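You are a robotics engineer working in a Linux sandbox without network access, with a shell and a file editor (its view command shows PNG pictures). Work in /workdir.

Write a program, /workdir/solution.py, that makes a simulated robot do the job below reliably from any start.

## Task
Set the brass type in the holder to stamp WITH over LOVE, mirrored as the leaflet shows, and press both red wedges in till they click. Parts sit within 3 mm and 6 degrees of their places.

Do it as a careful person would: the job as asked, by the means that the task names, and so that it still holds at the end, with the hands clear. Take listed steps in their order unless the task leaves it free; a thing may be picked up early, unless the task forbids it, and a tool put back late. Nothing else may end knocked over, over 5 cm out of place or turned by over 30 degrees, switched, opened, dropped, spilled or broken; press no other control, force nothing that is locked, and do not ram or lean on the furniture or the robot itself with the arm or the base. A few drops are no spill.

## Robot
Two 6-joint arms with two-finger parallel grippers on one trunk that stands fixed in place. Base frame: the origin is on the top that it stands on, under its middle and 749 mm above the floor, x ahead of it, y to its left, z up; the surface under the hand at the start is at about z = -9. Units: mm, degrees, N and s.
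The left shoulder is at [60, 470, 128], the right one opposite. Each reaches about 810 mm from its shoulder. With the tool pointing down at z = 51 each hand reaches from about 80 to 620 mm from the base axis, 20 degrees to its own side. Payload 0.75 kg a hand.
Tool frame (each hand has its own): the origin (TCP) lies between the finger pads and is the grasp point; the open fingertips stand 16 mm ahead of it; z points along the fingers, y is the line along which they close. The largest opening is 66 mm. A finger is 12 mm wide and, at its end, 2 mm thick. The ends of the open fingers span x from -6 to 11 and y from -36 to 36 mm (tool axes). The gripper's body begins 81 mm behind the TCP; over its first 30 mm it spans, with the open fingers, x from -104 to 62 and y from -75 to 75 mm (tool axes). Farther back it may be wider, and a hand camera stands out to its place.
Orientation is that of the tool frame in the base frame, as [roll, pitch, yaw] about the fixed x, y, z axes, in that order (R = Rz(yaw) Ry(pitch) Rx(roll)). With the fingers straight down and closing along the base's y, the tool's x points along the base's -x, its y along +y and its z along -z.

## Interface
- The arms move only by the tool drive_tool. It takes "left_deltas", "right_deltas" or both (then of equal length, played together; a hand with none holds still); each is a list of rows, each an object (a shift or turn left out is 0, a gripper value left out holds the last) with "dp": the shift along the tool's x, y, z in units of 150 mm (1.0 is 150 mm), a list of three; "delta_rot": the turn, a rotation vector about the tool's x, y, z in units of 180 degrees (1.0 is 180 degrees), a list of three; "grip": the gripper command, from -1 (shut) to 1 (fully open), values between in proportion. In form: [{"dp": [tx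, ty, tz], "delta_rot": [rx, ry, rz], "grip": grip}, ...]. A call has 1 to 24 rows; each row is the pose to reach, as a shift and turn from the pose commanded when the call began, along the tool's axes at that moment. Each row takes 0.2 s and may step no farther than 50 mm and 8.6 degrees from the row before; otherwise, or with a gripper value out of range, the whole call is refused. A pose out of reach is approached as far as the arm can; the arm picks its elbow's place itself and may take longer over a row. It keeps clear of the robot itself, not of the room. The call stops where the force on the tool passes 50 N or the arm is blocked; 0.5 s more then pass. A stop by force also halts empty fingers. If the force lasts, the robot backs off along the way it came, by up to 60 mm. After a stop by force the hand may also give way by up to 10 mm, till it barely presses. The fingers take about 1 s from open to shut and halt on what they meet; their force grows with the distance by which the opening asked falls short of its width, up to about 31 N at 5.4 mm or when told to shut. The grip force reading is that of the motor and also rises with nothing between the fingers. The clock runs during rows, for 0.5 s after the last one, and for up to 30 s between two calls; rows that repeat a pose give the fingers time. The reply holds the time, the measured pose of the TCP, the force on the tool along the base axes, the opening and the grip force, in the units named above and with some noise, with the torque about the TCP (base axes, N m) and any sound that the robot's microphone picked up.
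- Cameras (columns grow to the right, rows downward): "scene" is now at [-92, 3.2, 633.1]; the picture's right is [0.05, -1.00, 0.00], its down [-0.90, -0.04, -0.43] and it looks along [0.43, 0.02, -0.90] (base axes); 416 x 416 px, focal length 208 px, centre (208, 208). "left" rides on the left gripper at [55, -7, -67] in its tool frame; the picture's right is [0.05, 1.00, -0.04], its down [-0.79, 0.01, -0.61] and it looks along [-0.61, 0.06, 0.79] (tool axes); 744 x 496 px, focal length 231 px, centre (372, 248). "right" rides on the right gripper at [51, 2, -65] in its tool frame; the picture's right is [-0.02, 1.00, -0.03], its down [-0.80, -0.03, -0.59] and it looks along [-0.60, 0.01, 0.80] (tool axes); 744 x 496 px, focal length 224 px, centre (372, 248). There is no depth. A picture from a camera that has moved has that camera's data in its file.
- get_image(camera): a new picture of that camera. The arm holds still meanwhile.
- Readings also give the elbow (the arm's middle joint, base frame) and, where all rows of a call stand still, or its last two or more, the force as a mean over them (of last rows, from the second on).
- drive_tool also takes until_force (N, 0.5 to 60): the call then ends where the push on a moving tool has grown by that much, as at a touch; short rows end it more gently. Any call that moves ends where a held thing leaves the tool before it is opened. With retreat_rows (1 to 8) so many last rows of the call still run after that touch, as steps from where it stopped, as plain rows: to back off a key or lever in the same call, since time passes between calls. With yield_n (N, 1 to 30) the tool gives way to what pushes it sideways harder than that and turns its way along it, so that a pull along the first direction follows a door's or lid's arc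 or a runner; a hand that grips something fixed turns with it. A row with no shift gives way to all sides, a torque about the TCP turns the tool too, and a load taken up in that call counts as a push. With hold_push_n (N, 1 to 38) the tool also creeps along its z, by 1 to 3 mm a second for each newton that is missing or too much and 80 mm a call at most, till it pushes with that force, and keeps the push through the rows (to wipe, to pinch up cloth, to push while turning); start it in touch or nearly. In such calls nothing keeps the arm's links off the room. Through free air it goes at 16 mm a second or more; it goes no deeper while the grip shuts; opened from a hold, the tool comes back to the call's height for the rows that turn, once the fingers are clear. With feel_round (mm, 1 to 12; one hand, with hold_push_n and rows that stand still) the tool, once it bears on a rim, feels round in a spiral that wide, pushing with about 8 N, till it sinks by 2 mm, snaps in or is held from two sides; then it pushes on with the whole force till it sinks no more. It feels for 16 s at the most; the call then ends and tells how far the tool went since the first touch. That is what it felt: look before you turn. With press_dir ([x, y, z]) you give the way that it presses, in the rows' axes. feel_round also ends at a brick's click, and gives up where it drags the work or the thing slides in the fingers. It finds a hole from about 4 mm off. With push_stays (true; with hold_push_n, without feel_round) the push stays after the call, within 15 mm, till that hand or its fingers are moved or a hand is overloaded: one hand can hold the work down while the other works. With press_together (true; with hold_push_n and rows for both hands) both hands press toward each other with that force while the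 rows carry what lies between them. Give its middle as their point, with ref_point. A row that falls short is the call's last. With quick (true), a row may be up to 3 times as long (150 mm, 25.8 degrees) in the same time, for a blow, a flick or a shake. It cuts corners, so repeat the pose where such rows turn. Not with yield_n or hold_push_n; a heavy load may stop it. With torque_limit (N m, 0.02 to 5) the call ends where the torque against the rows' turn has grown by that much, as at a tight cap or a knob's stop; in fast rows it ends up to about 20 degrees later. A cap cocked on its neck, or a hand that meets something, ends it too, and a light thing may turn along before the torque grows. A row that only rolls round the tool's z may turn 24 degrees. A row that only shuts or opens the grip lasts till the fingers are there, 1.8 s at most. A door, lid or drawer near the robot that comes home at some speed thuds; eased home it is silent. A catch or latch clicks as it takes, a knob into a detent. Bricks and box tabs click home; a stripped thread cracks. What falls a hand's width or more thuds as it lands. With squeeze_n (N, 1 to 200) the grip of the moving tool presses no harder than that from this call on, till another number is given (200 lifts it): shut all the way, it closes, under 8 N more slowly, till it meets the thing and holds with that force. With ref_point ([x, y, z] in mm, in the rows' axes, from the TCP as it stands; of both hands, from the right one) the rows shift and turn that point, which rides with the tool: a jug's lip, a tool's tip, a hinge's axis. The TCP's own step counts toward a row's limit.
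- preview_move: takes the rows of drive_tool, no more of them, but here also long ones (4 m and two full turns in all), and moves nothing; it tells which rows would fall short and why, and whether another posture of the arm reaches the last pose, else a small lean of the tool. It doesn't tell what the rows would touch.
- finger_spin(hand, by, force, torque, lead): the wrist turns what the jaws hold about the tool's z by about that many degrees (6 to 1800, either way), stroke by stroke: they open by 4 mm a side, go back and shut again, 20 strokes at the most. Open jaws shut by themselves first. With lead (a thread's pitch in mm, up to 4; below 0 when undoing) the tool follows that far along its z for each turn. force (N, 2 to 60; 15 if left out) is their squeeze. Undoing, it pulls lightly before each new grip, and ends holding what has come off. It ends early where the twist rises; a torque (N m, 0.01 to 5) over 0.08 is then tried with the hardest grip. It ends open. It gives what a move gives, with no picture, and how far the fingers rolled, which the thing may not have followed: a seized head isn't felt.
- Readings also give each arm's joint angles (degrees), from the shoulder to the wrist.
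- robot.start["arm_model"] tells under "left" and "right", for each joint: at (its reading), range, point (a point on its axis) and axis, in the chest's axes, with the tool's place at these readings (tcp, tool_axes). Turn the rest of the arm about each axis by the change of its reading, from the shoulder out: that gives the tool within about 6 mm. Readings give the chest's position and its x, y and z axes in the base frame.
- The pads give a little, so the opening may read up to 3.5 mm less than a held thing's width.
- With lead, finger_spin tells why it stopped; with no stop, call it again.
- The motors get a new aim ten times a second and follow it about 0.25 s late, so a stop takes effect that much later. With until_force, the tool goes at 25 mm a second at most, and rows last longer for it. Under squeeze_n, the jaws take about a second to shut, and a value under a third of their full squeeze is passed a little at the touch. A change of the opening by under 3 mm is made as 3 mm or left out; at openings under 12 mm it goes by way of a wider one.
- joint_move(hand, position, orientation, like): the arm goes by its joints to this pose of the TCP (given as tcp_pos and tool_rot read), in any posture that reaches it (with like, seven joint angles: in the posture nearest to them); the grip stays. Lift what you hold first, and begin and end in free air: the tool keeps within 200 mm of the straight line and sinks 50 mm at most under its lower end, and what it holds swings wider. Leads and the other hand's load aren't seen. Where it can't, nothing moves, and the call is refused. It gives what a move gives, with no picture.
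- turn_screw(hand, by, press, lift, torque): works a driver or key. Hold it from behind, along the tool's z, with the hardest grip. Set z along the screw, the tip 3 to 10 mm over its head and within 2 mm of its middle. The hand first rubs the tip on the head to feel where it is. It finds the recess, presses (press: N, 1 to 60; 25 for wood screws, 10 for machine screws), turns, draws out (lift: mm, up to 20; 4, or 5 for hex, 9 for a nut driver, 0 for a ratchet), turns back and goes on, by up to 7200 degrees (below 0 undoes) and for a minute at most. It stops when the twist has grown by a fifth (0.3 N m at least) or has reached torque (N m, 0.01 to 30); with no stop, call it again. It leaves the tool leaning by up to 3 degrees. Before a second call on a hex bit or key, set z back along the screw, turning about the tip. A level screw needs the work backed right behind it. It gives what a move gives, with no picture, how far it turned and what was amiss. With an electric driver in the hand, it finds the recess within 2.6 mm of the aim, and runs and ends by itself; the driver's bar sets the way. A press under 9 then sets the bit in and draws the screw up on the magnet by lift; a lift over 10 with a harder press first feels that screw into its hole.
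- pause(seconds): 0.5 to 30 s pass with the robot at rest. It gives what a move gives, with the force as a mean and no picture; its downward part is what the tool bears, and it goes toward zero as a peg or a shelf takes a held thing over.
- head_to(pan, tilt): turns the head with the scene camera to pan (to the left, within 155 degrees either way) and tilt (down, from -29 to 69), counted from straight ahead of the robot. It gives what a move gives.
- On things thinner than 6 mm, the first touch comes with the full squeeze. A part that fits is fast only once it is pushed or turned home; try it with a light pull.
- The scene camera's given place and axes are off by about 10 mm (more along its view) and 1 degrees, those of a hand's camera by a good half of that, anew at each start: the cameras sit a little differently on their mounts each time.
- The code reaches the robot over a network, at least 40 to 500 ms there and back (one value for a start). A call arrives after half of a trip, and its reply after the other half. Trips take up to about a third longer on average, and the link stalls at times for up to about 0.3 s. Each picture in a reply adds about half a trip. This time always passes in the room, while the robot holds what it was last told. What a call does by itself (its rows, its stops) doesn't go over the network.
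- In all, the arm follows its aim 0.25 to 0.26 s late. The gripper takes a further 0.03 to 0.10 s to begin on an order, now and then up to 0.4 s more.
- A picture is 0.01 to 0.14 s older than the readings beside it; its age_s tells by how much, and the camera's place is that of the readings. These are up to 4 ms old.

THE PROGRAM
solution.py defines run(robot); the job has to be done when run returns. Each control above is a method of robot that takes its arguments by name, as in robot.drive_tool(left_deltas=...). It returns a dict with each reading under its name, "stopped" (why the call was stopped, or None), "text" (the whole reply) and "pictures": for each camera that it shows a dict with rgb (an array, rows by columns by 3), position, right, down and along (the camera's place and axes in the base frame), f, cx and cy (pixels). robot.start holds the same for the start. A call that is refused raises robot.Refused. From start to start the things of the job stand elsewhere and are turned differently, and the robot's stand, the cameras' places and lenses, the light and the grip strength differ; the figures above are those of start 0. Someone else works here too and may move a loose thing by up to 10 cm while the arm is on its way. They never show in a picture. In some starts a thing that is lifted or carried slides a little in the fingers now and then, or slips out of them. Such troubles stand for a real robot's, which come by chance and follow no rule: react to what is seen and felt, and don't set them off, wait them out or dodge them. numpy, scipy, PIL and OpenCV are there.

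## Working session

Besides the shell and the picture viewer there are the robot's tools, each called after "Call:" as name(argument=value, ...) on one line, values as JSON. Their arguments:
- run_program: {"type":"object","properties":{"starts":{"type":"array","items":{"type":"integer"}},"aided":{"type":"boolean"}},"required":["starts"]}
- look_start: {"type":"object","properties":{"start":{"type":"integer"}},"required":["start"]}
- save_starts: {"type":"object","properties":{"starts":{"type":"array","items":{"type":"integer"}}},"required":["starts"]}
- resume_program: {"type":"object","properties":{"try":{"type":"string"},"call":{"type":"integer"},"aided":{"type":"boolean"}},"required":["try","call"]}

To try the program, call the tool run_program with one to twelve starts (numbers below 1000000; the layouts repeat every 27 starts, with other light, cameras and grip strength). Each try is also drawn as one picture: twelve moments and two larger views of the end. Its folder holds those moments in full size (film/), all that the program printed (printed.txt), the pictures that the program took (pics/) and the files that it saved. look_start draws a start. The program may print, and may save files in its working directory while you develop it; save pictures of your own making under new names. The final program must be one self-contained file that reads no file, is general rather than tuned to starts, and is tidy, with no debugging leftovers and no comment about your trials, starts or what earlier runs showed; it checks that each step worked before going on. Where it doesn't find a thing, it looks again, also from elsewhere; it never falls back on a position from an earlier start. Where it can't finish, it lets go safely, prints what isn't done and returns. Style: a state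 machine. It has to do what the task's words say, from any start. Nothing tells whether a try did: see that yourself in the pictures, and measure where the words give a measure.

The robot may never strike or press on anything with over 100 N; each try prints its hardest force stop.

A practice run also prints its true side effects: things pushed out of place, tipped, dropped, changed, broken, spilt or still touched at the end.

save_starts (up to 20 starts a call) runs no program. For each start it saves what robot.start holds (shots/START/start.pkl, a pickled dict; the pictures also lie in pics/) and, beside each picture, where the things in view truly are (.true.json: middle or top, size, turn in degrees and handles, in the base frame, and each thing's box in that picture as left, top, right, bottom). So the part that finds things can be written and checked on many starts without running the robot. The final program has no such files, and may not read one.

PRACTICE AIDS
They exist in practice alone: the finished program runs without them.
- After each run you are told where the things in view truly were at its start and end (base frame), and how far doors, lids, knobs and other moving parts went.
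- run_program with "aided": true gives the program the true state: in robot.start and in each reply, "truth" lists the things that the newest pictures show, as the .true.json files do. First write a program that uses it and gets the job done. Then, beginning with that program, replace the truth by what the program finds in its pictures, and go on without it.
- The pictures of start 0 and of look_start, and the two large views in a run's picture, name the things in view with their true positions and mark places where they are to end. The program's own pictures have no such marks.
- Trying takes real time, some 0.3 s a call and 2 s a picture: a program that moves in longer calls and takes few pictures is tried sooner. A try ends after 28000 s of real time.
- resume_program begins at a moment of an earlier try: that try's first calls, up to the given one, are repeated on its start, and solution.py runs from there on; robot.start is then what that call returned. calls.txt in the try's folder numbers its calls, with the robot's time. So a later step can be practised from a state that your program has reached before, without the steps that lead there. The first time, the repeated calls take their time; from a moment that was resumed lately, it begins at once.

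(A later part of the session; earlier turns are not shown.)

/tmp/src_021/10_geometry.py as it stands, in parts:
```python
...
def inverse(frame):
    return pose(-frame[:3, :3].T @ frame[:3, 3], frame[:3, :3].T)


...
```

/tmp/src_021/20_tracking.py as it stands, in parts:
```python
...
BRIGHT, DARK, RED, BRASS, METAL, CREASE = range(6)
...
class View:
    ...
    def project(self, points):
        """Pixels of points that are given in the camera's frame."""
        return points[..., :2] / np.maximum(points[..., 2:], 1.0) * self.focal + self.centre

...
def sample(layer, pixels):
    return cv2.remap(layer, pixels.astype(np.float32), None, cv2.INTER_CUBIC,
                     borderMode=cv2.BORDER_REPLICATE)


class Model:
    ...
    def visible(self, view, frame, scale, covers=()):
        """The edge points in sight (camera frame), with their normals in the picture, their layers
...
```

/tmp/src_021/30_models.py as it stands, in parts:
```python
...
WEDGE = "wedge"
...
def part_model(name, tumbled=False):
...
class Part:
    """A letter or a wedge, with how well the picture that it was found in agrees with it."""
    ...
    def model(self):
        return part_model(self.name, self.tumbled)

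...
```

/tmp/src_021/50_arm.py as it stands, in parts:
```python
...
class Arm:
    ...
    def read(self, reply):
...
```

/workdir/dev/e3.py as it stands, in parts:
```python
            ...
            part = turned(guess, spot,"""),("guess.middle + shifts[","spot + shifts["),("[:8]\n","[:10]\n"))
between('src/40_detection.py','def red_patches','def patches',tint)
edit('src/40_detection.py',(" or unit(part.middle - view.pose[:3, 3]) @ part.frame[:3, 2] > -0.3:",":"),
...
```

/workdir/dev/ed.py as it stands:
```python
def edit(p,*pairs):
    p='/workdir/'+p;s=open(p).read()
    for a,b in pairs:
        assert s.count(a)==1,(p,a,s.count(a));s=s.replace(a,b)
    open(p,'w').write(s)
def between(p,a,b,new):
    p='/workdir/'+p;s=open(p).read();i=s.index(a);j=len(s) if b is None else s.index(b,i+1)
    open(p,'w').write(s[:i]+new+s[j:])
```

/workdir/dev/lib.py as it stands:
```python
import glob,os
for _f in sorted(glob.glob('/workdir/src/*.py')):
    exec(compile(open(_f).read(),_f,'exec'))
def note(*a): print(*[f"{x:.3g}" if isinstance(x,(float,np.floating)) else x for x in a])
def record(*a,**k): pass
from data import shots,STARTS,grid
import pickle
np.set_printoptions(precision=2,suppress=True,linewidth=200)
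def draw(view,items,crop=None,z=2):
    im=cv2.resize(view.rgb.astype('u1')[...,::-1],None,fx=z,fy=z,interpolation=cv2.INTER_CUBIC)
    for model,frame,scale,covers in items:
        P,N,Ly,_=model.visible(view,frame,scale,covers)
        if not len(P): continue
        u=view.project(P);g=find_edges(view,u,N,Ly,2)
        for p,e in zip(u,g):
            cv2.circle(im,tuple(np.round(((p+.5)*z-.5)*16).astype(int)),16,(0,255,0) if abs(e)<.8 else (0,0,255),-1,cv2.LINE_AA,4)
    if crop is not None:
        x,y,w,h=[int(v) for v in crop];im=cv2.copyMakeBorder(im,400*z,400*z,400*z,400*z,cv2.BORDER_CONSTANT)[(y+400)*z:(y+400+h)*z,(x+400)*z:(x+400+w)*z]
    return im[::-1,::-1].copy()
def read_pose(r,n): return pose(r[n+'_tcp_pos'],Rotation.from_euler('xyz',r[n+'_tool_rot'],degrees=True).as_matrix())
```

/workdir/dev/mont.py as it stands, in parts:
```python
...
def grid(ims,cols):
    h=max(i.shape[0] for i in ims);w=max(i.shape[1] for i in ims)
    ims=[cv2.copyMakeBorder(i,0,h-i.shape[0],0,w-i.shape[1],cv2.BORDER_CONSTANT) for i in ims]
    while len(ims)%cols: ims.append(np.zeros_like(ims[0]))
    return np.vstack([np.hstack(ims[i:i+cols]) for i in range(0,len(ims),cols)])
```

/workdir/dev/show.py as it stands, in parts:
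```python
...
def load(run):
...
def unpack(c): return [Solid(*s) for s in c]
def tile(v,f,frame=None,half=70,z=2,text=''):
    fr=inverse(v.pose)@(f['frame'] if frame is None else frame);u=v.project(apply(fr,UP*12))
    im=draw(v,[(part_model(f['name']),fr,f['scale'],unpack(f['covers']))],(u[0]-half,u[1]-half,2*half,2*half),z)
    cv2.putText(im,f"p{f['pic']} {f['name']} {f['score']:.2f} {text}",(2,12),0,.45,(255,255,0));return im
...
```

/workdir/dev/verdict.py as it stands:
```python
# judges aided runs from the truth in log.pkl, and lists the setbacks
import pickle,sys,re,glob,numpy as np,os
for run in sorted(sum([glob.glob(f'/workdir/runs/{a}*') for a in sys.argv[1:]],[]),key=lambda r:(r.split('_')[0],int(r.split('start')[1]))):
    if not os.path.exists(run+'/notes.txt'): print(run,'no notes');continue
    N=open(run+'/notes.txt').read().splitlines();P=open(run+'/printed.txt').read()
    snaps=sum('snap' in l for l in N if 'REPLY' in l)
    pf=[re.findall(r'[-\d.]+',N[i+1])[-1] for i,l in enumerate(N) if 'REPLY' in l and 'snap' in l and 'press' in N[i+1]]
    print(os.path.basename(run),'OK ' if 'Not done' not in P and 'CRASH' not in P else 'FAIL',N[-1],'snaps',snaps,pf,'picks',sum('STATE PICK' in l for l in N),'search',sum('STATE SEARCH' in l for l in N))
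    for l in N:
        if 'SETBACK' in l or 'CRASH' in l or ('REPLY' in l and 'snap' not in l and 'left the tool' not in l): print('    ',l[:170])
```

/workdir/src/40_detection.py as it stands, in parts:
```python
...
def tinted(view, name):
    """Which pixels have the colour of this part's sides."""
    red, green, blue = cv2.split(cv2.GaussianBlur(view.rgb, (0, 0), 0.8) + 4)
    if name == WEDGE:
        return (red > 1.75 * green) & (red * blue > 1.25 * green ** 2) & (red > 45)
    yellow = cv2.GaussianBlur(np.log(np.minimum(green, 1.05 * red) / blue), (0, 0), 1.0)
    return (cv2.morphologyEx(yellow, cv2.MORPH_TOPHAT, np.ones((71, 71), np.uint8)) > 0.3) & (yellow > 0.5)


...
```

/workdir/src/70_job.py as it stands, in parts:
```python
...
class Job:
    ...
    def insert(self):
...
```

Call:
run_program(starts=[15,16,17,18,19,20,21], aided=true)

```text
start 15: the program ran to its end; ended at 686 s after 367 calls; force stops 0; side effects: none; picture: runs/022_start15/film.png
truly, at the start (base frame, mm): letter w type middle [335.0, 303.0, 10.0], turned -154.0 degrees; letter i type middle [378.0, -285.0, 10.0], turned 148.0 degrees; letter t type middle [283.0, -191.0, 10.0], turned -24.0 degrees; letter h type middle [262.0, 365.0, 10.0], turned 134.0 degrees; letter l type middle [324.0, 346.0, 10.0], turned -51.0 degrees; letter o type middle [260.0, 205.0, 10.0], turned -160.0 degrees; letter v type middle [290.0, -364.0, 10.0], turned 170.0 degrees; letter e type middle [299.0, -282.0, 10.0], turned -162.0 degrees; locking wedge middle [364.0, 17.0, 1.0], turned -157.0 degrees; locking wedge middle [367.0, -366.0, 9.0], turned 99.0 degrees; glue bottle middle [150.0, -220.0, 80.0], turned -131.0 degrees; letter f type middle [367.0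, -206.0, 11.0], turned -88.0 degrees; letter n type middle [325.0, 214.0, 11.0], turned -95.0 degrees; letter a type middle [244.0, 294.0, 11.0], turned -95.0 degrees; wooden type tray middle [326.0, -281.0, -1.0], turned -88.0 degrees; wooden type tray middle [288.0, 291.0, -1.0], turned -95.0 degrees
truly, at the end (base frame, mm): letter w type middle [316.0, -16.0, 16.0], turned -91.0 degrees; letter i type middle [317.0, 4.0, 16.0], turned 89.0 degrees; letter t type middle [316.0, 19.0, 16.0], turned -91.0 degrees; letter h type middle [317.0, 40.0, 16.0], turned 89.0 degrees; letter l type middle [271.0, -20.0, 16.0], turned -91.0 degrees; letter o type middle [271.0, 0.0, 16.0], turned 89.0 degrees; letter v type middle [272.0, 22.0, 16.0], turned -91.0 degrees; letter e type middle [271.0, 43.0, 16.0], turned -91.0 degrees; locking wedge middle [193.0, 73.0, 1.0], turned -30.0 degrees; locking wedge middle [272.0, 60.0, 15.0], turned 90.0 degrees; letter a type middle [244.0, 294.0, 11.0], turned -95.0 degrees; wooden type tray middle [288.0, 291.0, -1.0], turned -95.0 degrees; wooden type tray middle [326.0, -281.0, -1.0], turned -88.0 degrees; glue bottle middle [150.0, -220.0, 80.0], turned -131.0 degrees; letter n type middle [325.0, 214.0, 11.0], turned -95.0 degrees; framed proof middle [517.0, -329.0, 44.0], turned -91.0 degrees
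PICK: the wedge is no longer where it was
[367 p129 686s] cpu 37

start 16: the program ran to its end; ended at 615 s after 323 calls; force stops 0; side effects: none; picture: runs/022_start16/film.png
truly, at the start (base frame, mm): letter w type middle [345.0, 324.0, 10.0], turned 50.0 degrees; letter i type middle [321.0, -229.0, 10.0], turned 166.0 degrees; letter t type middle [234.0, 404.0, 10.0], turned 119.0 degrees; letter h type middle [217.0, -324.0, 10.0], turned -102.0 degrees; letter l type middle [350.0, 423.0, 10.0], turned 43.0 degrees; letter o type middle [253.0, 278.0, 10.0], turned 175.0 degrees; letter v type middle [211.0, -141.0, 10.0], turned 124.0 degrees; letter e type middle [229.0, -198.0, 10.0], turned -175.0 degrees; locking wedge middle [121.0, 71.0, 1.0], turned 177.0 degrees; locking wedge middle [330.0, -282.0, 10.0], turned 39.0 degrees; letter a type middle [244.0, 341.0, 11.0], turned -84.0 degrees; wooden type tray middle [290.0, 346.0, -2.0], turned -84.0 degrees; letter n type middle [346.0, 271.0, 9.0], turned -84.0 degrees; glue remover bottle middle [524.0, 478.0, 105.0], turned -22.0 degrees; wooden type tray middle [268.0, -222.0, -2.0], turned -85.0 degrees; framed proof middle [609.0, -210.0, 45.0], turned -147.0 degrees
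truly, at the end (base frame, mm): letter w type middle [314.0, 31.0, 18.0], turned -84.0 degrees; letter i type middle [312.0, 53.0, 18.0], turned 96.0 degrees; letter t type middle [310.0, 70.0, 18.0], turned -84.0 degrees; letter h type middle [308.0, 92.0, 18.0], turned 96.0 degrees; letter l type middle [266.0, 20.0, 18.0], turned -84.0 degrees; letter o type middle [263.0, 42.0, 18.0], turned -84.0 degrees; letter v type middle [260.0, 67.0, 18.0], turned -84.0 degrees; letter e type middle [258.0, 89.0, 18.0], turned -84.0 degrees; locking wedge middle [256.0, 108.0, 17.0], turned 95.0 degrees; locking wedge middle [306.0, 113.0, 17.0], turned -83.0 degrees; letter a type middle [244.0, 341.0, 11.0], turned -84.0 degrees; wooden type tray middle [290.0, 346.0, -2.0], turned -84.0 degrees; glue remover bottle middle [524.0, 478.0, 105.0], turned -22.0 degrees; letter n type middle [346.0, 271.0, 9.0], turned -84.0 degrees; wooden type tray middle [268.0, -222.0, -2.0], turned -85.0 degrees; letter f type middle [308.0, -139.0, 10.0], turned -85.0 degrees
INSERT: the left arm was stopped: stopped in row 6 (left hand): the held thing left the tool; the commanded pose is now the measured one
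[323 p114 615s] cpu 27.3

start 17: the program ran to its end; ended at 597 s after 332 calls; force stops 0; side effects: none; picture: runs/022_start17/film.png
truly, at the start (base frame, mm): letter w type middle [295.0, 269.0, 13.0], turned 167.0 degrees; letter i type middle [325.0, -278.0, 13.0], turned -81.0 degrees; letter t type middle [163.0, 212.0, 13.0], turned 123.0 degrees; letter h type middle [254.0, -231.0, 13.0], turned -11.0 degrees; letter l type middle [250.0, -287.0, 13.0], turned 102.0 degrees; letter o type middle [209.0, 377.0, 13.0], turned -154.0 degrees; letter v type middle [239.0, -348.0, 13.0], turned 154.0 degrees; letter e type middle [306.0, -375.0, 13.0], turned 134.0 degrees; locking wedge middle [442.0, 202.0, 4.0], turned -21.0 degrees; locking wedge middle [320.0, 340.0, 12.0], turned -32.0 degrees; letter n type middle [265.0, 207.0, 12.0], turned -107.0 degrees; letter f type middle [340.0, -222.0, 12.0], turned -94.0 degrees; wooden type tray middle [242.0, 290.0, 0.0], turned -107.0 degrees; wooden type tray middle [289.0, -292.0, 0.0], turned -94.0 degrees; letter a type middle [198.0, 303.0, 12.0], turned -107.0 degrees; type setting leaflet middle [607.0, -12.0, 136.0], turned -91.0 degrees
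truly, at the end (base frame, mm): letter w type middle [362.0, -49.0, 21.0], turned -91.0 degrees; letter i type middle [363.0, -27.0, 21.0], turned -92.0 degrees; letter t type middle [363.0, -9.0, 21.0], turned -92.0 degrees; letter h type middle [364.0, 14.0, 21.0], turned -92.0 degrees; letter l type middle [310.0, -54.0, 21.0], turned -91.0 degrees; letter o type middle [311.0, -31.0, 21.0], turned -92.0 degrees; letter v type middle [312.0, -6.0, 21.0], turned -92.0 degrees; letter e type middle [313.0, 17.0, 21.0], turned -92.0 degrees; locking wedge middle [313.0, 37.0, 20.0], turned 90.0 degrees; locking wedge middle [364.0, 36.0, 20.0], turned -93.0 degrees; glue bottle middle [389.0, 525.0, 82.0], turned -10.0 degrees; letter a type middle [198.0, 303.0, 12.0], turned -107.0 degrees; wooden type tray middle [289.0, -292.0, 0.0], turned -94.0 degrees; wooden type tray middle [242.0, 290.0, 0.0], turned -107.0 degrees; letter f type middle [340.0, -222.0, 12.0], turned -94.0 degrees; letter n type middle [265.0, 207.0, 12.0], turned -107.0 degrees
[332 p114 597s] cpu 26.8

start 18: the program ran to its end; ended at 600 s after 330 calls; force stops 0; side effects: none; picture: runs/022_start18/film.png
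truly, at the start (base frame, mm): letter w type middle [315.0, 341.0, 15.0], turned 107.0 degrees; letter i type middle [291.0, -251.0, 15.0], turned 164.0 degrees; letter t type middle [208.0, -140.0, 15.0], turned -95.0 degrees; letter h type middle [267.0, 384.0, 15.0], turned 67.0 degrees; letter l type middle [223.0, -206.0, 15.0], turned -137.0 degrees; letter o type middle [255.0, 277.0, 15.0], turned 142.0 degrees; letter v type middle [199.0, -306.0, 15.0], turned -156.0 degrees; letter e type middle [343.0, 389.0, 15.0], turned -113.0 degrees; locking wedge middle [225.0, 150.0, 6.0], turned -12.0 degrees; locking wedge middle [306.0, -291.0, 14.0], turned -61.0 degrees; glue bottle middle [438.0, -197.0, 84.0], turned 47.0 degrees; type setting leaflet middle [532.0, 134.0, 136.0], turned -92.0 degrees; letter f type middle [292.0, -154.0, 14.0], turned -90.0 degrees; letter n type middle [323.0, 256.0, 15.0], turned -100.0 degrees; wooden type tray middle [249.0, -226.0, 2.0], turned -90.0 degrees; glue bottle middle [464.0, -359.0, 84.0], turned 51.0 degrees
truly, at the end (base frame, mm): letter w type middle [329.0, 9.0, 22.0], turned -89.0 degrees; letter i type middle [328.0, 31.0, 22.0], turned -89.0 degrees; letter t type middle [328.0, 48.0, 22.0], turned -89.0 degrees; letter h type middle [328.0, 70.0, 22.0], turned 91.0 degrees; letter l type middle [278.0, 3.0, 22.0], turned -89.0 degrees; letter o type middle [279.0, 25.0, 22.0], turned 91.0 degrees; letter v type middle [279.0, 50.0, 22.0], turned -89.0 degrees; letter e type middle [278.0, 72.0, 22.0], turned -89.0 degrees; locking wedge middle [278.0, 91.0, 22.0], turned 91.0 degrees; locking wedge middle [328.0, 92.0, 22.0], turned 89.0 degrees; glue bottle middle [464.0, -359.0, 84.0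], turned 51.0 degrees; letter a type middle [251.0, 341.0, 15.0], turned -100.0 degrees; wooden type tray middle [293.0, 334.0, 2.0], turned -100.0 degrees; letter n type middle [323.0, 256.0, 15.0], turned -100.0 degrees; glue bottle middle [438.0, -197.0, 84.0], turned 47.0 degrees; wooden type tray middle [249.0, -226.0, 2.0], turned -90.0 degrees
[330 p113 600s] cpu 26.8

start 19: the program ran to its end; ended at 716 s after 331 calls; force stops 0; side effects: none; picture: runs/022_start19/film.png
truly, at the start (base frame, mm): letter w type middle [355.0, 316.0, 11.0], turned 5.0 degrees; letter i type middle [282.0, -187.0, 11.0], turned -117.0 degrees; letter t type middle [267.0, 231.0, 11.0], turned 66.0 degrees; letter h type middle [261.0, 382.0, 11.0], turned 132.0 degrees; letter l type middle [261.0, -267.0, 11.0], turned -15.0 degrees; letter o type middle [136.0, -229.0, 11.0], turned -170.0 degrees; letter v type middle [239.0, -74.0, 11.0], turned 49.0 degrees; letter e type middle [190.0, -131.0, 11.0], turned -146.0 degrees; locking wedge middle [489.0, 273.0, 2.0], turned -116.0 degrees; locking wedge middle [353.0, 391.0, 10.0], turned -120.0 degrees; letter f type middle [310.0, -135.0, 11.0], turned -117.0 degrees; letter a type middle [271.0, 303.0, 12.0], turned -93.0 degrees; letter n type middle [363.0, 225.0, 12.0], turned -93.0 degrees; wooden type tray middle [319.0, 300.0, -1.0], turned -93.0 degrees; wooden type tray middle [234.0, -177.0, -1.0], turned -117.0 degrees; glue remover bottle middle [525.0, 434.0, 107.0], turned 16.0 degrees
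truly, at the end (base frame, mm): letter w type middle [380.0, -8.0, 18.0], turned -97.0 degrees; letter i type middle [383.0, 12.0, 18.0], turned 83.0 degrees; letter t type middle [385.0, 28.0, 18.0], turned -97.0 degrees; letter h type middle [387.0, 49.0, 18.0], turned 83.0 degrees; letter l type middle [333.0, -8.0, 18.0], turned -97.0 degrees; letter o type middle [335.0, 12.0, 18.0], turned 83.0 degrees; letter v type middle [338.0, 36.0, 18.0], turned -97.0 degrees; letter e type middle [341.0, 57.0, 18.0], turned -97.0 degrees; locking wedge middle [343.0, 74.0, 17.0], turned 84.0 degrees; locking wedge middle [390.0, 69.0, 17.0], turned -95.0 degrees; glue bottle middle [413.0, 539.0, 81.0], turned -118.0 degrees; letter a type middle [271.0, 303.0, 12.0], turned -93.0 degrees; glue remover bottle middle [525.0, 434.0, 107.0], turned 16.0 degrees; wooden type tray middle [319.0, 300.0, -1.0], turned -93.0 degrees; letter n type middle [363.0, 225.0, 12.0], turned -93.0 degrees; framed proof middle [553.0, -371.0, 46.0], turned -77.0 degrees
[331 p118 716s] cpu 31.2

start 20: the program ran to its end; ended at 644 s after 334 calls; force stops 0; side effects: none; picture: runs/022_start20/film.png
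truly, at the start (base frame, mm): letter w type middle [323.0, 259.0, 8.0], turned 55.0 degrees; letter i type middle [336.0, -319.0, 8.0], turned -43.0 degrees; letter t type middle [288.0, -212.0, 8.0], turned -49.0 degrees; letter h type middle [219.0, -322.0, 8.0], turned -66.0 degrees; letter l type middle [263.0, -258.0, 8.0], turned -33.0 degrees; letter o type middle [358.0, 339.0, 8.0], turned 153.0 degrees; letter v type middle [263.0, 317.0, 8.0], turned 136.0 degrees; letter e type middle [250.0, 174.0, 8.0], turned -2.0 degrees; locking wedge middle [188.0, -91.0, -1.0], turned -34.0 degrees; locking wedge middle [314.0, -396.0, 7.0], turned 125.0 degrees; letter n type middle [337.0, 178.0, 7.0], turned -98.0 degrees; letter a type middle [254.0, 263.0, 8.0], turned -98.0 degrees; wooden type tray middle [301.0, 257.0, -5.0], turned -98.0 degrees; letter f type middle [389.0, -249.0, 8.0], turned -116.0 degrees; wooden type tray middle [315.0, -294.0, -5.0], turned -116.0 degrees; type setting leaflet middle [564.0, 59.0, 124.0], turned -92.0 degrees
truly, at the end (base frame, mm): letter w type middle [361.0, -50.0, 15.0], turned -91.0 degrees; letter i type middle [361.0, -28.0, 15.0], turned 89.0 degrees; letter t type middle [361.0, -11.0, 15.0], turned -91.0 degrees; letter h type middle [362.0, 11.0, 15.0], turned 88.0 degrees; letter l type middle [310.0, -55.0, 15.0], turned -91.0 degrees; letter o type middle [311.0, -33.0, 15.0], turned 89.0 degrees; letter v type middle [311.0, -8.0, 15.0], turned -91.0 degrees; letter e type middle [312.0, 16.0, 15.0], turned -92.0 degrees; locking wedge middle [312.0, 34.0, 14.0], turned 90.0 degrees; locking wedge middle [362.0, 33.0, 14.0], turned 88.0 degrees; glue remover bottle middle [437.0, 476.0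, 103.0], turned -15.0 degrees; wooden type tray middle [315.0, -294.0, -5.0], turned -116.0 degrees; letter a type middle [254.0, 263.0, 8.0], turned -98.0 degrees; wooden type tray middle [301.0, 256.0, -5.0], turned -98.0 degrees; letter f type middle [389.0, -249.0, 8.0], turned -116.0 degrees; framed proof middle [569.0, -371.0, 43.0], turned -145.0 degrees
[334 p118 644s] cpu 29.6

start 21: the program ran to its end; ended at 707 s after 376 calls; force stops 0; side effects: none; picture: runs/022_start21/film.png
truly, at the start (base frame, mm): letter w type middle [317.0, 248.0, 11.0], turned -85.0 degrees; letter i type middle [294.0, -264.0, 11.0], turned -161.0 degrees; letter t type middle [180.0, 250.0, 11.0], turned 115.0 degrees; letter h type middle [183.0, -367.0, 11.0], turned 119.0 degrees; letter l type middle [190.0, -290.0, 11.0], turned 78.0 degrees; letter o type middle [176.0, -209.0, 11.0], turned -99.0 degrees; letter v type middle [250.0, 352.0, 11.0], turned -138.0 degrees; letter e type middle [350.0, 336.0, 11.0], turned 176.0 degrees; locking wedge middle [348.0, -107.0, 3.0], turned -114.0 degrees; locking wedge middle [277.0, -344.0, 10.0], turned -34.0 degrees; letter f type middle [286.0, -206.0, 11.0], turned -90.0 degrees; type setting leaflet middle [540.0, 25.0, 117.0], turned -91.0 degrees; letter n type middle [277.0, 201.0, 11.0], turned -115.0 degrees; wooden type tray middle [268.0, 286.0, -1.0], turned -115.0 degrees; letter a type middle [227.0, 306.0, 12.0], turned -115.0 degrees; wooden type tray middle [241.0, -279.0, -1.0], turned -90.0 degrees
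truly, at the end (base frame, mm): letter w type middle [295.0, -56.0, 19.0], turned -96.0 degrees; letter i type middle [297.0, -34.0, 19.0], turned -96.0 degrees; letter t type middle [299.0, -18.0, 19.0], turned -96.0 degrees; letter h type middle [301.0, 4.0, 19.0], turned -96.0 degrees; letter l type middle [245.0, -56.0, 19.0], turned -96.0 degrees; letter o type middle [247.0, -35.0, 19.0], turned -96.0 degrees; letter v type middle [250.0, -10.0, 19.0], turned -96.0 degrees; letter e type middle [253.0, 12.0, 19.0], turned -96.0 degrees; locking wedge middle [255.0, 31.0, 18.0], turned 84.0 degrees; locking wedge middle [304.0, 25.0, 18.0], turned -96.0 degrees; glue bottle middle [368.0, -520.0, 81.0], turned 155.0 degrees; letter a type middle [228.0, 306.0, 12.0], turned -115.0 degrees; framed proof middle [476.0, -413.0, 45.0], turned -77.0 degrees; wooden type tray middle [268.0, 286.0, -1.0], turned -115.0 degrees; wooden type tray middle [241.0, -279.0, -1.0], turned -90.0 degrees; letter f type middle [286.0, -206.0, 11.0], turned -90.0 degrees
PUT_DOWN: the right arm was stopped: stopped in row 7 (right hand): the held thing left the tool; the commanded pose is now the measured one
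PICK: the right arm was stopped: out of reach
PICK: the right arm was stopped: stopped in row 7 (right hand): the held thing left the tool; the commanded pose is now the measured one
[376 p131 707s] cpu 33.4
```

```bash
cd /workdir && python3 dev/verdict.py 022; grep -n "wedge\|STATE\|snap\|press" runs/022_start15/notes.txt | sed -n '/STATE PLAN/,$p' | grep -v "STATE CHOOSE" | cut -c1-200 | sed -n '18,140p'
```

```text
022_start15 OK  [367 p129 686s] cpu 37 snaps 2 ['30.0', '27.3'] picks 12 search 0
     [314 p112 575s] SETBACK the wedge is no longer where it was
     [336 p121 627s] REPLY drive_tool None | ["left joints allow a turn about the tool's z of: [60.0, -280.0]", 'heard: pop']
022_start16 OK  [323 p114 615s] cpu 27.3 snaps 2 ['10.9', '8.8'] picks 11 search 1
     [205 p74 386s] SETBACK the left arm was stopped: stopped in row 6 (left hand): the held thing left the tool; the commanded pose is now the measured one
022_start17 OK  [332 p114 597s] cpu 26.8 snaps 2 ['20.3', '26.1'] picks 11 search 0
022_start18 OK  [330 p113 600s] cpu 26.8 snaps 2 ['21.7', '20.4'] picks 11 search 0
022_start19 OK  [331 p118 716s] cpu 31.2 snaps 2 ['8.5', '9.4'] picks 11 search 0
022_start20 OK  [334 p118 644s] cpu 29.6 snaps 2 ['10.4', '12.0'] picks 11 search 0
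022_start21 OK  [376 p131 707s] cpu 33.4 snaps 2 ['8.7', '11.8'] picks 15 search 2
     [127 p46 257s] SETBACK the right arm was stopped: stopped in row 7 (right hand): the held thing left the tool; the commanded pose is now the measured one
     [134 p48 274s] SETBACK the right arm was stopped: out of reach
     [205 p71 405s] SETBACK the right arm was stopped: stopped in row 7 (right hand): the held thing left the tool; the commanded pose is now the measured one
158:[115 p42 224s] STATE PICK
165:[124 p46 235s] STATE INSERT
180:[135 p49 255s] STATE CHECK_SLOT
185:[136 p50 255s] STATE INSPECT
187:[140 p51 265s] found wedge 0.95 [ 368.17 -363.93 8.77] -1.65 [-0.02 -0.01 1. ] 98.9
188:[140 p51 265s] STATE PLAN
189:[140 p51 265s] plan wedge right costs 0.0995 0.833 0 grasp z [-0.09 0. -1. ] to [313.87 60.11 6.29] [0. 0. 1.]
190:[140 p51 265s] STATE PICK
196:[150 p55 281s] in hand wedge 0.884 [-0.5 -0. -0.6 0.2 -0.1 0.2] 0.888 [-0.1 -0. -1.3 0.2 -0.1 0.2]
197:[150 p55 281s] STATE INSERT
199:[153 p56 291s] in hand wedge 0.77 [ 0.1 -0. 0. 0. 0.5 0.3] 0.771 [ 0.1 -0. 0.2 0. 0.7 0.3]
203:[155 p57 294s] in hand wedge 0.721 [-0.1 -0. -0.3 0.1 -0.4 -0.1] 0.602 [-10.1 -0. -6.7 0.3 -49.6 -0.3]
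207:[157 p58 296s] in hand wedge 0.829 [ 0.2 -0.1 -0.1 0.2 -0.1 -0.2] 0.831 [ 0.3 -0.1 -0.2 0.3 -0.1 -0.2]
213:[160 p58 302s] STATE CHECK_SLOT
216:[161 p59 302s] SET wedge 0.934 [-1.2 0.05 0.59] 2.53 3.87
218:[161 p59 302s] STATE PRESS
221:[168 p60 320s] press 5 [ 0.11 -0.09 -0.2 ] [3.0, -7.2, 12.5]
222:[169 p60 322s] press 10 [-0. 0.03 -0.19] [-4.6, 5.8, 9.8]
223:[170 p60 323s] press 15 [-0.1 0.13 -0.29] [-0.5, -2.2, 16.5]
224:[171 p60 324s] press 20 [-0.09 0.13 -0.29] [-2.4, 5.3, 18.7]
225:[172 p60 326s] press 25 [-0.01 0.13 -0.29] [-2.2, 1.5, 21.8]
226:[173 p60 327s] press 30 [-0.01 0.13 -0.39] [-2.4, 2.2, 25.3]
227:[174 p60 328s] REPLY drive_tool None | ["left joints allow a turn about the tool's z of: [170.0, -170.0]", 'heard: snap']
228:[174 p60 328s] press 35 [-0.39 -0.22 -1.49] [2.9, -5.4, 30.0]
230:[176 p60 332s] STATE INSPECT
233:[178 p61 337s] STATE PLAN
235:[178 p61 337s] STATE PICK
242:[187 p65 349s] STATE INSERT
258:[198 p68 368s] STATE CHECK_SLOT
263:[199 p69 368s] STATE INSPECT
268:[202 p70 372s] STATE INSPECT
272:[204 p71 375s] STATE PLAN
274:[204 p71 375s] STATE PICK
281:[213 p75 388s] STATE INSERT
296:[224 p78 408s] STATE CHECK_SLOT
301:[225 p79 408s] STATE INSPECT
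303:[229 p80 418s] STATE PLAN
305:[229 p80 418s] STATE PICK
312:[238 p84 430s] STATE INSERT
328:[249 p87 450s] STATE CHECK_SLOT
333:[250 p88 450s] STATE INSPECT
337:[253 p89 455s] STATE PLAN
339:[253 p89 455s] STATE PICK
346:[262 p93 467s] STATE INSERT
361:[273 p96 487s] STATE CHECK_SLOT
366:[274 p97 487s] STATE INSPECT
372:[276 p98 490s] found wedge 0.917 [363.26 17.63 2.21] -6.06 [0.92 0.4 0.07] 19.2
373:[276 p98 490s] found wedge 0.833 [308.01 77. 0.05] -7.51 [ 1. -0.01 -0. ] 175
374:[276 p98 490s] STATE PLAN
375:[276 p98 490s] plan wedge left costs 0.135 0.0169 5.46 grasp z [ 1. -0. 0.09] to [200.29 70.15 0.34] [-0.87 0.5 0. ]
376:[276 p98 490s] STATE PICK
383:[288 p102 516s] in hand wedge 0.794 [-0.2 -0. 0.2 -0.2 -0.1 0. ] 0.802 [-0.7 -0. 1.2 -0.2 -0.4 -0. ]
384:[288 p102 516s] STATE PUT_DOWN
386:[292 p103 524s] in hand wedge 0.815 [-0.1 0.1 0.3 -0. 0.7 -0.3] 0.854 [-0.3 0.1 0.8 0. 0.8 -0.4]
388:[295 p103 531s] STATE INSPECT
393:[297 p104 534s] found wedge 0.915 [314.47 61.73 17.26] 6.75 [ 0.02 -0.02 1. ] 88.8
394:[297 p104 534s] STATE EXAMINE
396:[308 p109 562s] STATE PLAN
397:[308 p109 562s] plan wedge left costs 0.021 0.00377 0 grasp z [ 0. 0. -1.] to [270.7 60.52 7.11] [0. 0. 1.]
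398:[308 p109 562s] STATE PICK
402:[314 p112 575s] SETBACK the wedge is no longer where it was
403:[314 p112 575s] STATE RECOVER
405:[315 p112 577s] STATE INSPECT
412:[317 p113 582s] found wedge 0.946 [317.48 60.05 17.02] 5.97 [-0.06 -0.03 1. ] 88.5
413:[317 p113 582s] STATE EXAMINE
415:[328 p118 611s] STATE PLAN
416:[328 p118 611s] plan wedge left costs 1.6 1.1 0 grasp z [-0.5 0. -0.87] to [270.7 60.52 7.11] [0. 0. 1.]
417:[328 p118 611s] STATE PICK
424:[337 p122 627s] in hand wedge 0.364 [ 0.1 -0. -0.3 0.1 0.1 -0.4] 0.75 [12.4 -0.3 5.8 0.7 30.9 -1.4]
425:[337 p122 627s] STATE INSERT
426:[340 p123 636s] in hand wedge 0.7 [ 0.3 -0.1 -0.1 0.3 0.6 -0.5] 0.71 [ 1.6 0.1 -3.3 -0. 0.7 -0. ]
430:[342 p124 638s] in hand wedge 0.69 [ 0.1 0. -0.2 0.1 0.1 -0.1] 0.698 [ 1. 0. -2.8 -0.1 0. 0.1]
434:[344 p125 640s] in hand wedge 0.692 [ 0.2 -0.1 -0.1 0. 0.3 -0.1] 0.684 [ 1.2 -0.1 -3.1 -0.1 0.1 0.1]
440:[347 p125 646s] STATE CHECK_SLOT
443:[348 p126 646s] SET wedge 0.956 [-0.15 0.13 0.49] 2.9 2.64
445:[348 p126 646s] STATE PRESS
448:[354 p127 660s] press 5 [-0.02 -0.08 -0.05] [2.4, -4.4, 15.0]
449:[355 p127 661s] press 10 [-0.22 0.12 -0.05] [0.0, 0.4, 14.5]
450:[356 p127 662s] press 15 [-0.22 0.22 -0.15] [-0.7, 1.9, 17.1]
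451:[357 p127 664s] press 20 [-0.4 0.13 -0.15] [0.8, -1.5, 21.8]
452:[358 p127 665s] press 25 [-0.4 0.13 -0.25] [-0.2, 2.6, 25.1]
453:[359 p127 666s] press 30 [-0.99 -0.16 -0.65] [-0.2, 1.6, 27.6]
454:[360 p127 668s] REPLY drive_tool None | ["left joints allow a turn about the tool's z of: [180.0, -170.0]", 'heard: snap']
455:[360 p127 668s] press 35 [-0.22 0.45 -1.23] [-2.9, 6.8, 27.3]
457:[362 p127 672s] STATE CHECK_ALL
464:[364 p128 674s] SET wedge 0.841 [ 0.09 -3.68 0.26] -0.0449 1.3
469:[364 p128 674s] SET wedge 0.963 [-0.23 -0.34 0.56] 3.49 3.24
472:[366 p129 680s] SET wedge 0.975 [ 2.94 -1.69 0.2 ] 0.585 1.33
473:[366 p129 680s] STATE RETREAT
```

View /workdir/runs/022_start15/film.png

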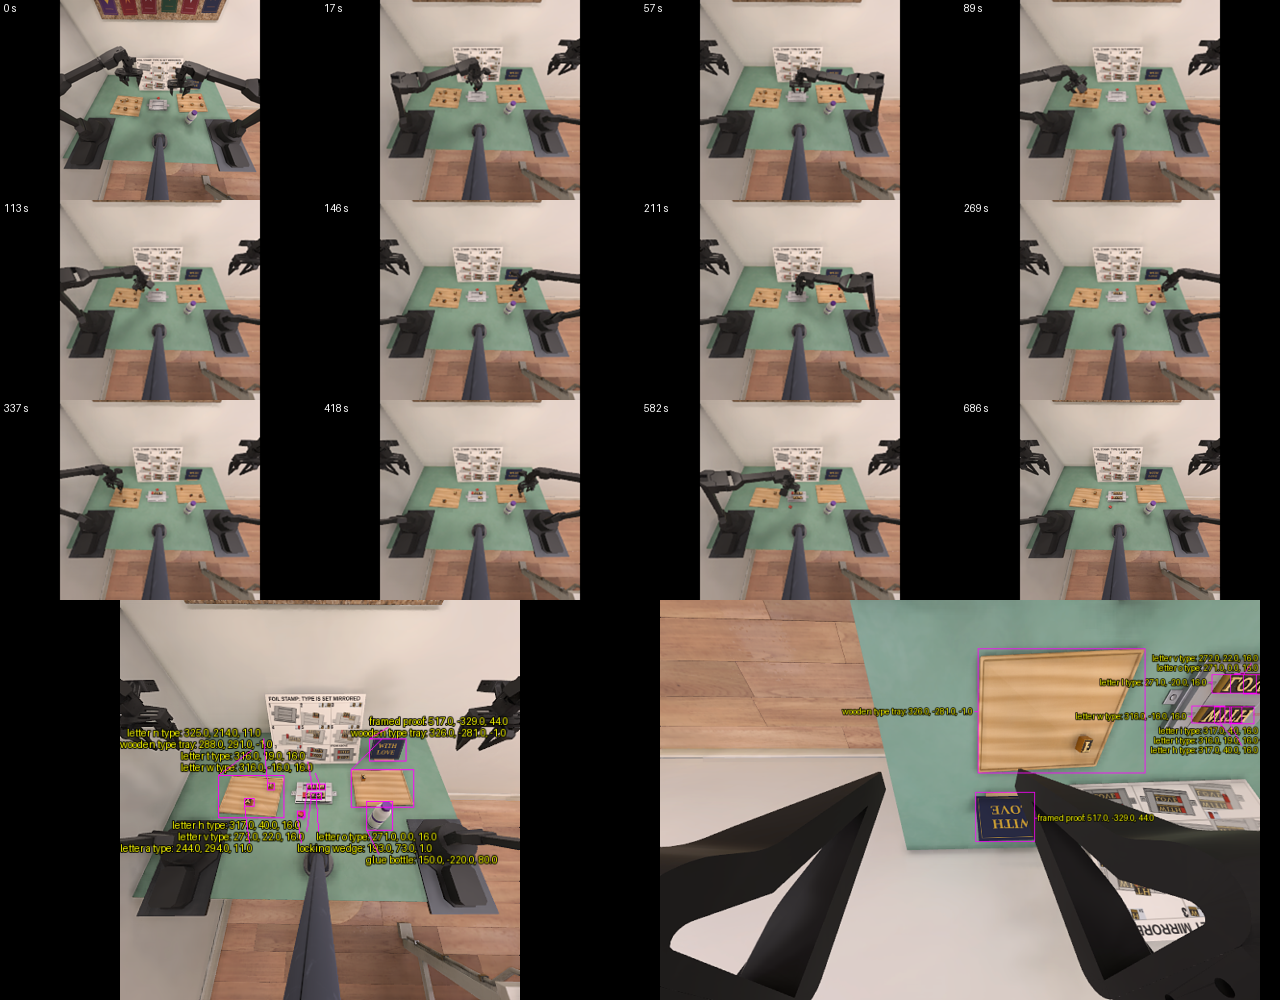

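```bash
cd /workdir && cat > dev/w1.py <<'E'
from show import *
def redness(view,part,covers,d=3):
    points,normals,layers,_=part.model.visible(view,inverse(view.pose)@part.frame,part.scale,covers)
    if (layers==RED).sum()==0: return 0,0,0
    pixels=view.project(points[layers==RED])+np.array([d,-d])[:,None,None]*normals[layers==RED]
    i,o=sample(tinted(view,WEDGE).astype(np.float32),pixels).clip(0,1)
    return i.mean(),o.mean(),len(i)
rows=[]
for run in sorted(sum([glob.glob(f'/workdir/runs/{a}*') for a in sys.argv[1:]],[])):
    L,view=load(run);best={}
    for m in L:
        if m['kind']=='fit' and m['name']==WEDGE and m['who']!='<genexpr>': best[m['pic'],tuple(m['prior'][:2,3].round())]=m
    for (p,_),m in best.items():
        r=redness(view(p,m),Part(WEDGE,m['frame'],m['scale']),unpack(m['covers']))
        rows.append((r[0]-r[1],run[-11:],p,m['who'],round(m['score'],2),np.round(r,2)))
rows.sort(key=lambda r:r[0])
for r in rows[:25]: print(*r[1:])
print(len(rows),np.percentile([r[0] for r in rows],[5,10,25,50,75]))
E
cd dev && python3 w1.py 018 021 022; python3 show.py 022_start15 f98 f128 f129 128 129 122
```

```text
022_start15 112 track_part 0.0 [0 0 0]
022_start15 128 seen_in_slot 0.84 [ 0.  0. 59.]
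022_start15 129 seen_in_slot 0.97 [ 0.  0. 51.]
021_start10 121 track_part 0.95 [  0.1   0.  104. ]
/018_start5 129 held_part 0.89 [  0.24   0.   104.  ]
022_start15 119 track_part 0.65 [ 0.27  0.   68.  ]
022_start16 108 held_part 0.3 [ 0.55  0.27 98.  ]
022_start15 122 held_part 0.36 [ 0.58  0.31 78.  ]
/018_start6 120 track_part 0.89 [  0.29   0.   104.  ]
022_start15 121 track_part 0.65 [ 0.34  0.   35.  ]
/018_start5 128 track_part 0.99 [  0.37   0.   104.  ]
021_start14 119 held_part 0.9 [  0.38   0.   108.  ]
022_start15 120 track_part 0.74 [ 0.39  0.   42.  ]
022_start20 111 track_part 0.94 [  0.44   0.   104.  ]
021_start10 122 held_part 0.79 [  0.44   0.   104.  ]
/018_start6 122 held_part 0.25 [ 0.55  0.1  94.  ]
/018_start8 106 track_part 0.94 [  0.46   0.   104.  ]
022_start19 111 track_part 0.96 [  0.47   0.   104.  ]
/018_start5 127 track_part 0.99 [  0.49   0.   104.  ]
022_start19 110 track_part 0.98 [  0.49   0.   104.  ]
021_start10 120 track_part 0.99 [  0.52   0.   104.  ]
022_start18 106 track_part 0.96 [  0.53   0.   104.  ]
/018_start5 73 track_part 0.96 [  0.55   0.   104.  ]
/018_start5 72 track_part 0.98 [  0.56   0.   104.  ]
/018_start5 71 track_part 0.98 [  0.56   0.   104.  ]
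436 [0.55 0.63 0.81 0.94 1.  ]
```

View /tmp/m.png

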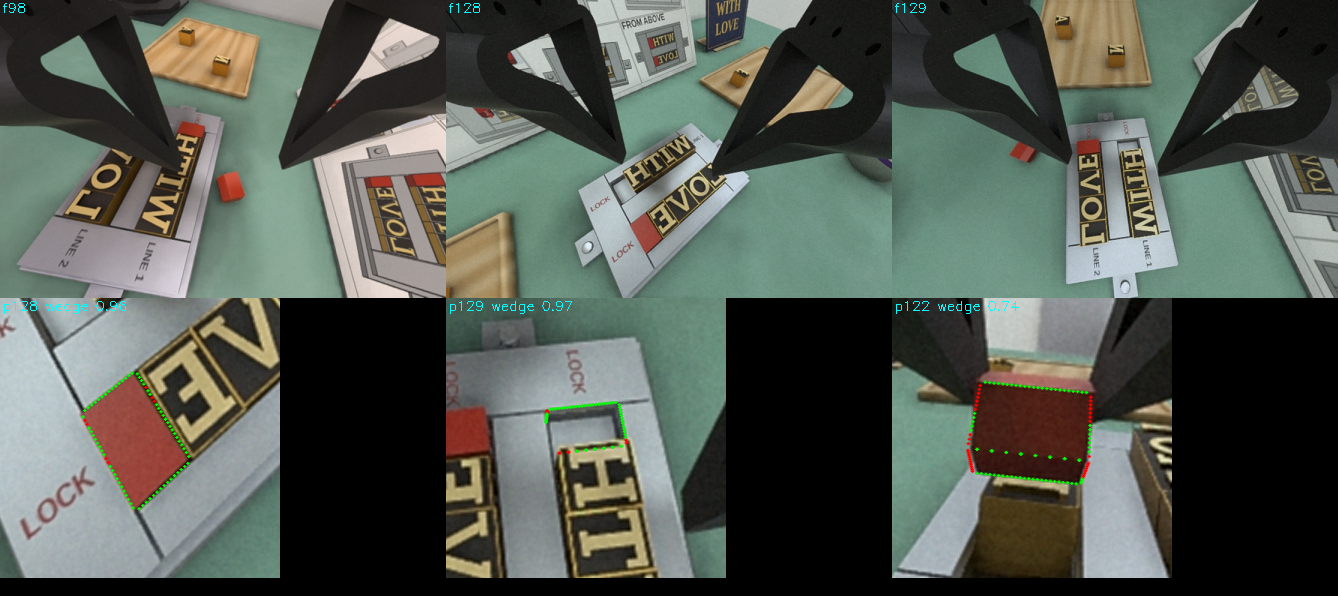

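```bash
cd /workdir && python3 - <<'E'
import sys; sys.path.insert(0,'dev')
from ed import *
s=open('src/40_detection.py').read()
if '(red > 45)' in s:
    edit('src/40_detection.py',("(red > 45)","(red > 24)"))
E
cd dev && python3 w1.py 018 021 022
```

```text
022_start15 112 track_part 0.0 [0 0 0]
022_start15 128 seen_in_slot 0.84 [ 0.  0. 59.]
022_start15 129 seen_in_slot 0.97 [ 0.  0. 51.]
/018_start5 129 held_part 0.89 [  0.24   0.   104.  ]
022_start15 119 track_part 0.65 [ 0.27  0.   68.  ]
022_start15 122 held_part 0.36 [ 0.58  0.31 78.  ]
022_start16 108 held_part 0.3 [ 0.55  0.27 98.  ]
022_start15 121 track_part 0.65 [ 0.34  0.   35.  ]
/018_start5 128 track_part 0.99 [  0.37   0.   104.  ]
021_start14 119 held_part 0.9 [  0.39   0.   108.  ]
022_start15 120 track_part 0.74 [ 0.41  0.   42.  ]
/018_start6 122 held_part 0.25 [ 0.55  0.1  94.  ]
021_start10 121 track_part 0.95 [  0.46   0.   104.  ]
/018_start5 127 track_part 0.99 [  0.5   0.  104. ]
022_start19 111 track_part 0.96 [  0.52   0.   104.  ]
022_start19 110 track_part 0.98 [  0.55   0.   104.  ]
/018_start5 73 track_part 0.96 [  0.55   0.   104.  ]
/018_start5 72 track_part 0.98 [  0.56   0.   104.  ]
/018_start5 71 track_part 0.98 [  0.56   0.   104.  ]
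/018_start6 120 track_part 0.89 [  0.56   0.   104.  ]
021_start11 128 held_part 0.52 [  0.73   0.16 102.  ]
021_start12 121 held_part 0.85 [  0.58   0.   102.  ]
/018_start5 135 seen_in_slot 0.81 [ 0.58  0.   58.  ]
021_start10 126 seen_in_slot 0.95 [  0.59   0.   104.  ]
021_start14 116 track_part 0.97 [  0.6   0.  116. ]
436 [0.58 0.65 0.85 0.95 1.  ]
```

```bash
cd /workdir/dev && cat > w2.py <<'E'
from show import *
ims=[]
for run,p in [('018_start5',129),('018_start5',128),('021_start14',119),('021_start10',121),('022_start19',111),('018_start5',72),('018_start6',120),('018_start5',135)]:
    L,view=load(run);m=[m for m in L if m['kind']=='fit' and m['pic']==p and m['name']==WEDGE][0];v=view(p,m)
    a=tile(v,m,half=70,z=2)
    P,N,Ly,_=part_model(WEDGE).visible(v,inverse(v.pose)@m['frame'],m['scale'],unpack(m['covers']))
    c=sample(v.rgb,(v.project(P[Ly==RED])+3*N[Ly==RED])[None])[0];print(run,p,c[::len(c)//6].round().astype(int).tolist())
    v.rgb=np.repeat(tinted(v,WEDGE)[...,None]*255.,3,2)
    ims+=[a,tile(v,m,half=70,z=2)]
cv2.imwrite('/tmp/m.png',grid(ims,4))
E
python3 w2.py
```

```text
018_start5 129 [[140, 88, 66], [159, 92, 70], [41, 11, 0], [42, 19, 9], [67, 27, 13], [78, 30, 14], [40, 18, 8]]
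018_start5 128 [[147, 81, 59], [160, 80, 56], [47, 10, -3], [47, 23, 12], [31, 14, 5], [36, 15, 7], [45, 21, 10]]
021_start14 119 [[178, 104, 85], [167, 91, 72], [42, 16, 9], [65, 31, 20], [53, 26, 12], [39, 19, 12]]
021_start10 121 [[180, 123, 117], [137, 78, 72], [31, 15, 11], [33, 17, 13], [18, 9, 6], [25, 12, 8], [33, 17, 13]]
022_start19 111 [[27, 14, 10], [49, 19, 15], [64, 30, 26], [30, 16, 13], [208, 138, 135], [227, 160, 159], [47, 22, 19]]
018_start5 72 [[169, 84, 65], [120, 50, 33], [128, 46, 29], [167, 83, 63], [72, 35, 18], [73, 33, 18], [83, 33, 16]]
018_start6 120 [[206, 120, 104], [204, 126, 111], [47, 16, 6], [49, 25, 15], [32, 15, 9], [35, 15, 9], [43, 22, 15]]
018_start5 135 [[118, 38, 20], [124, 41, 23], [134, 46, 28], [155, 64, 44], [64, 21, 8], [63, 41, 6], [146, 73, 57]]
```

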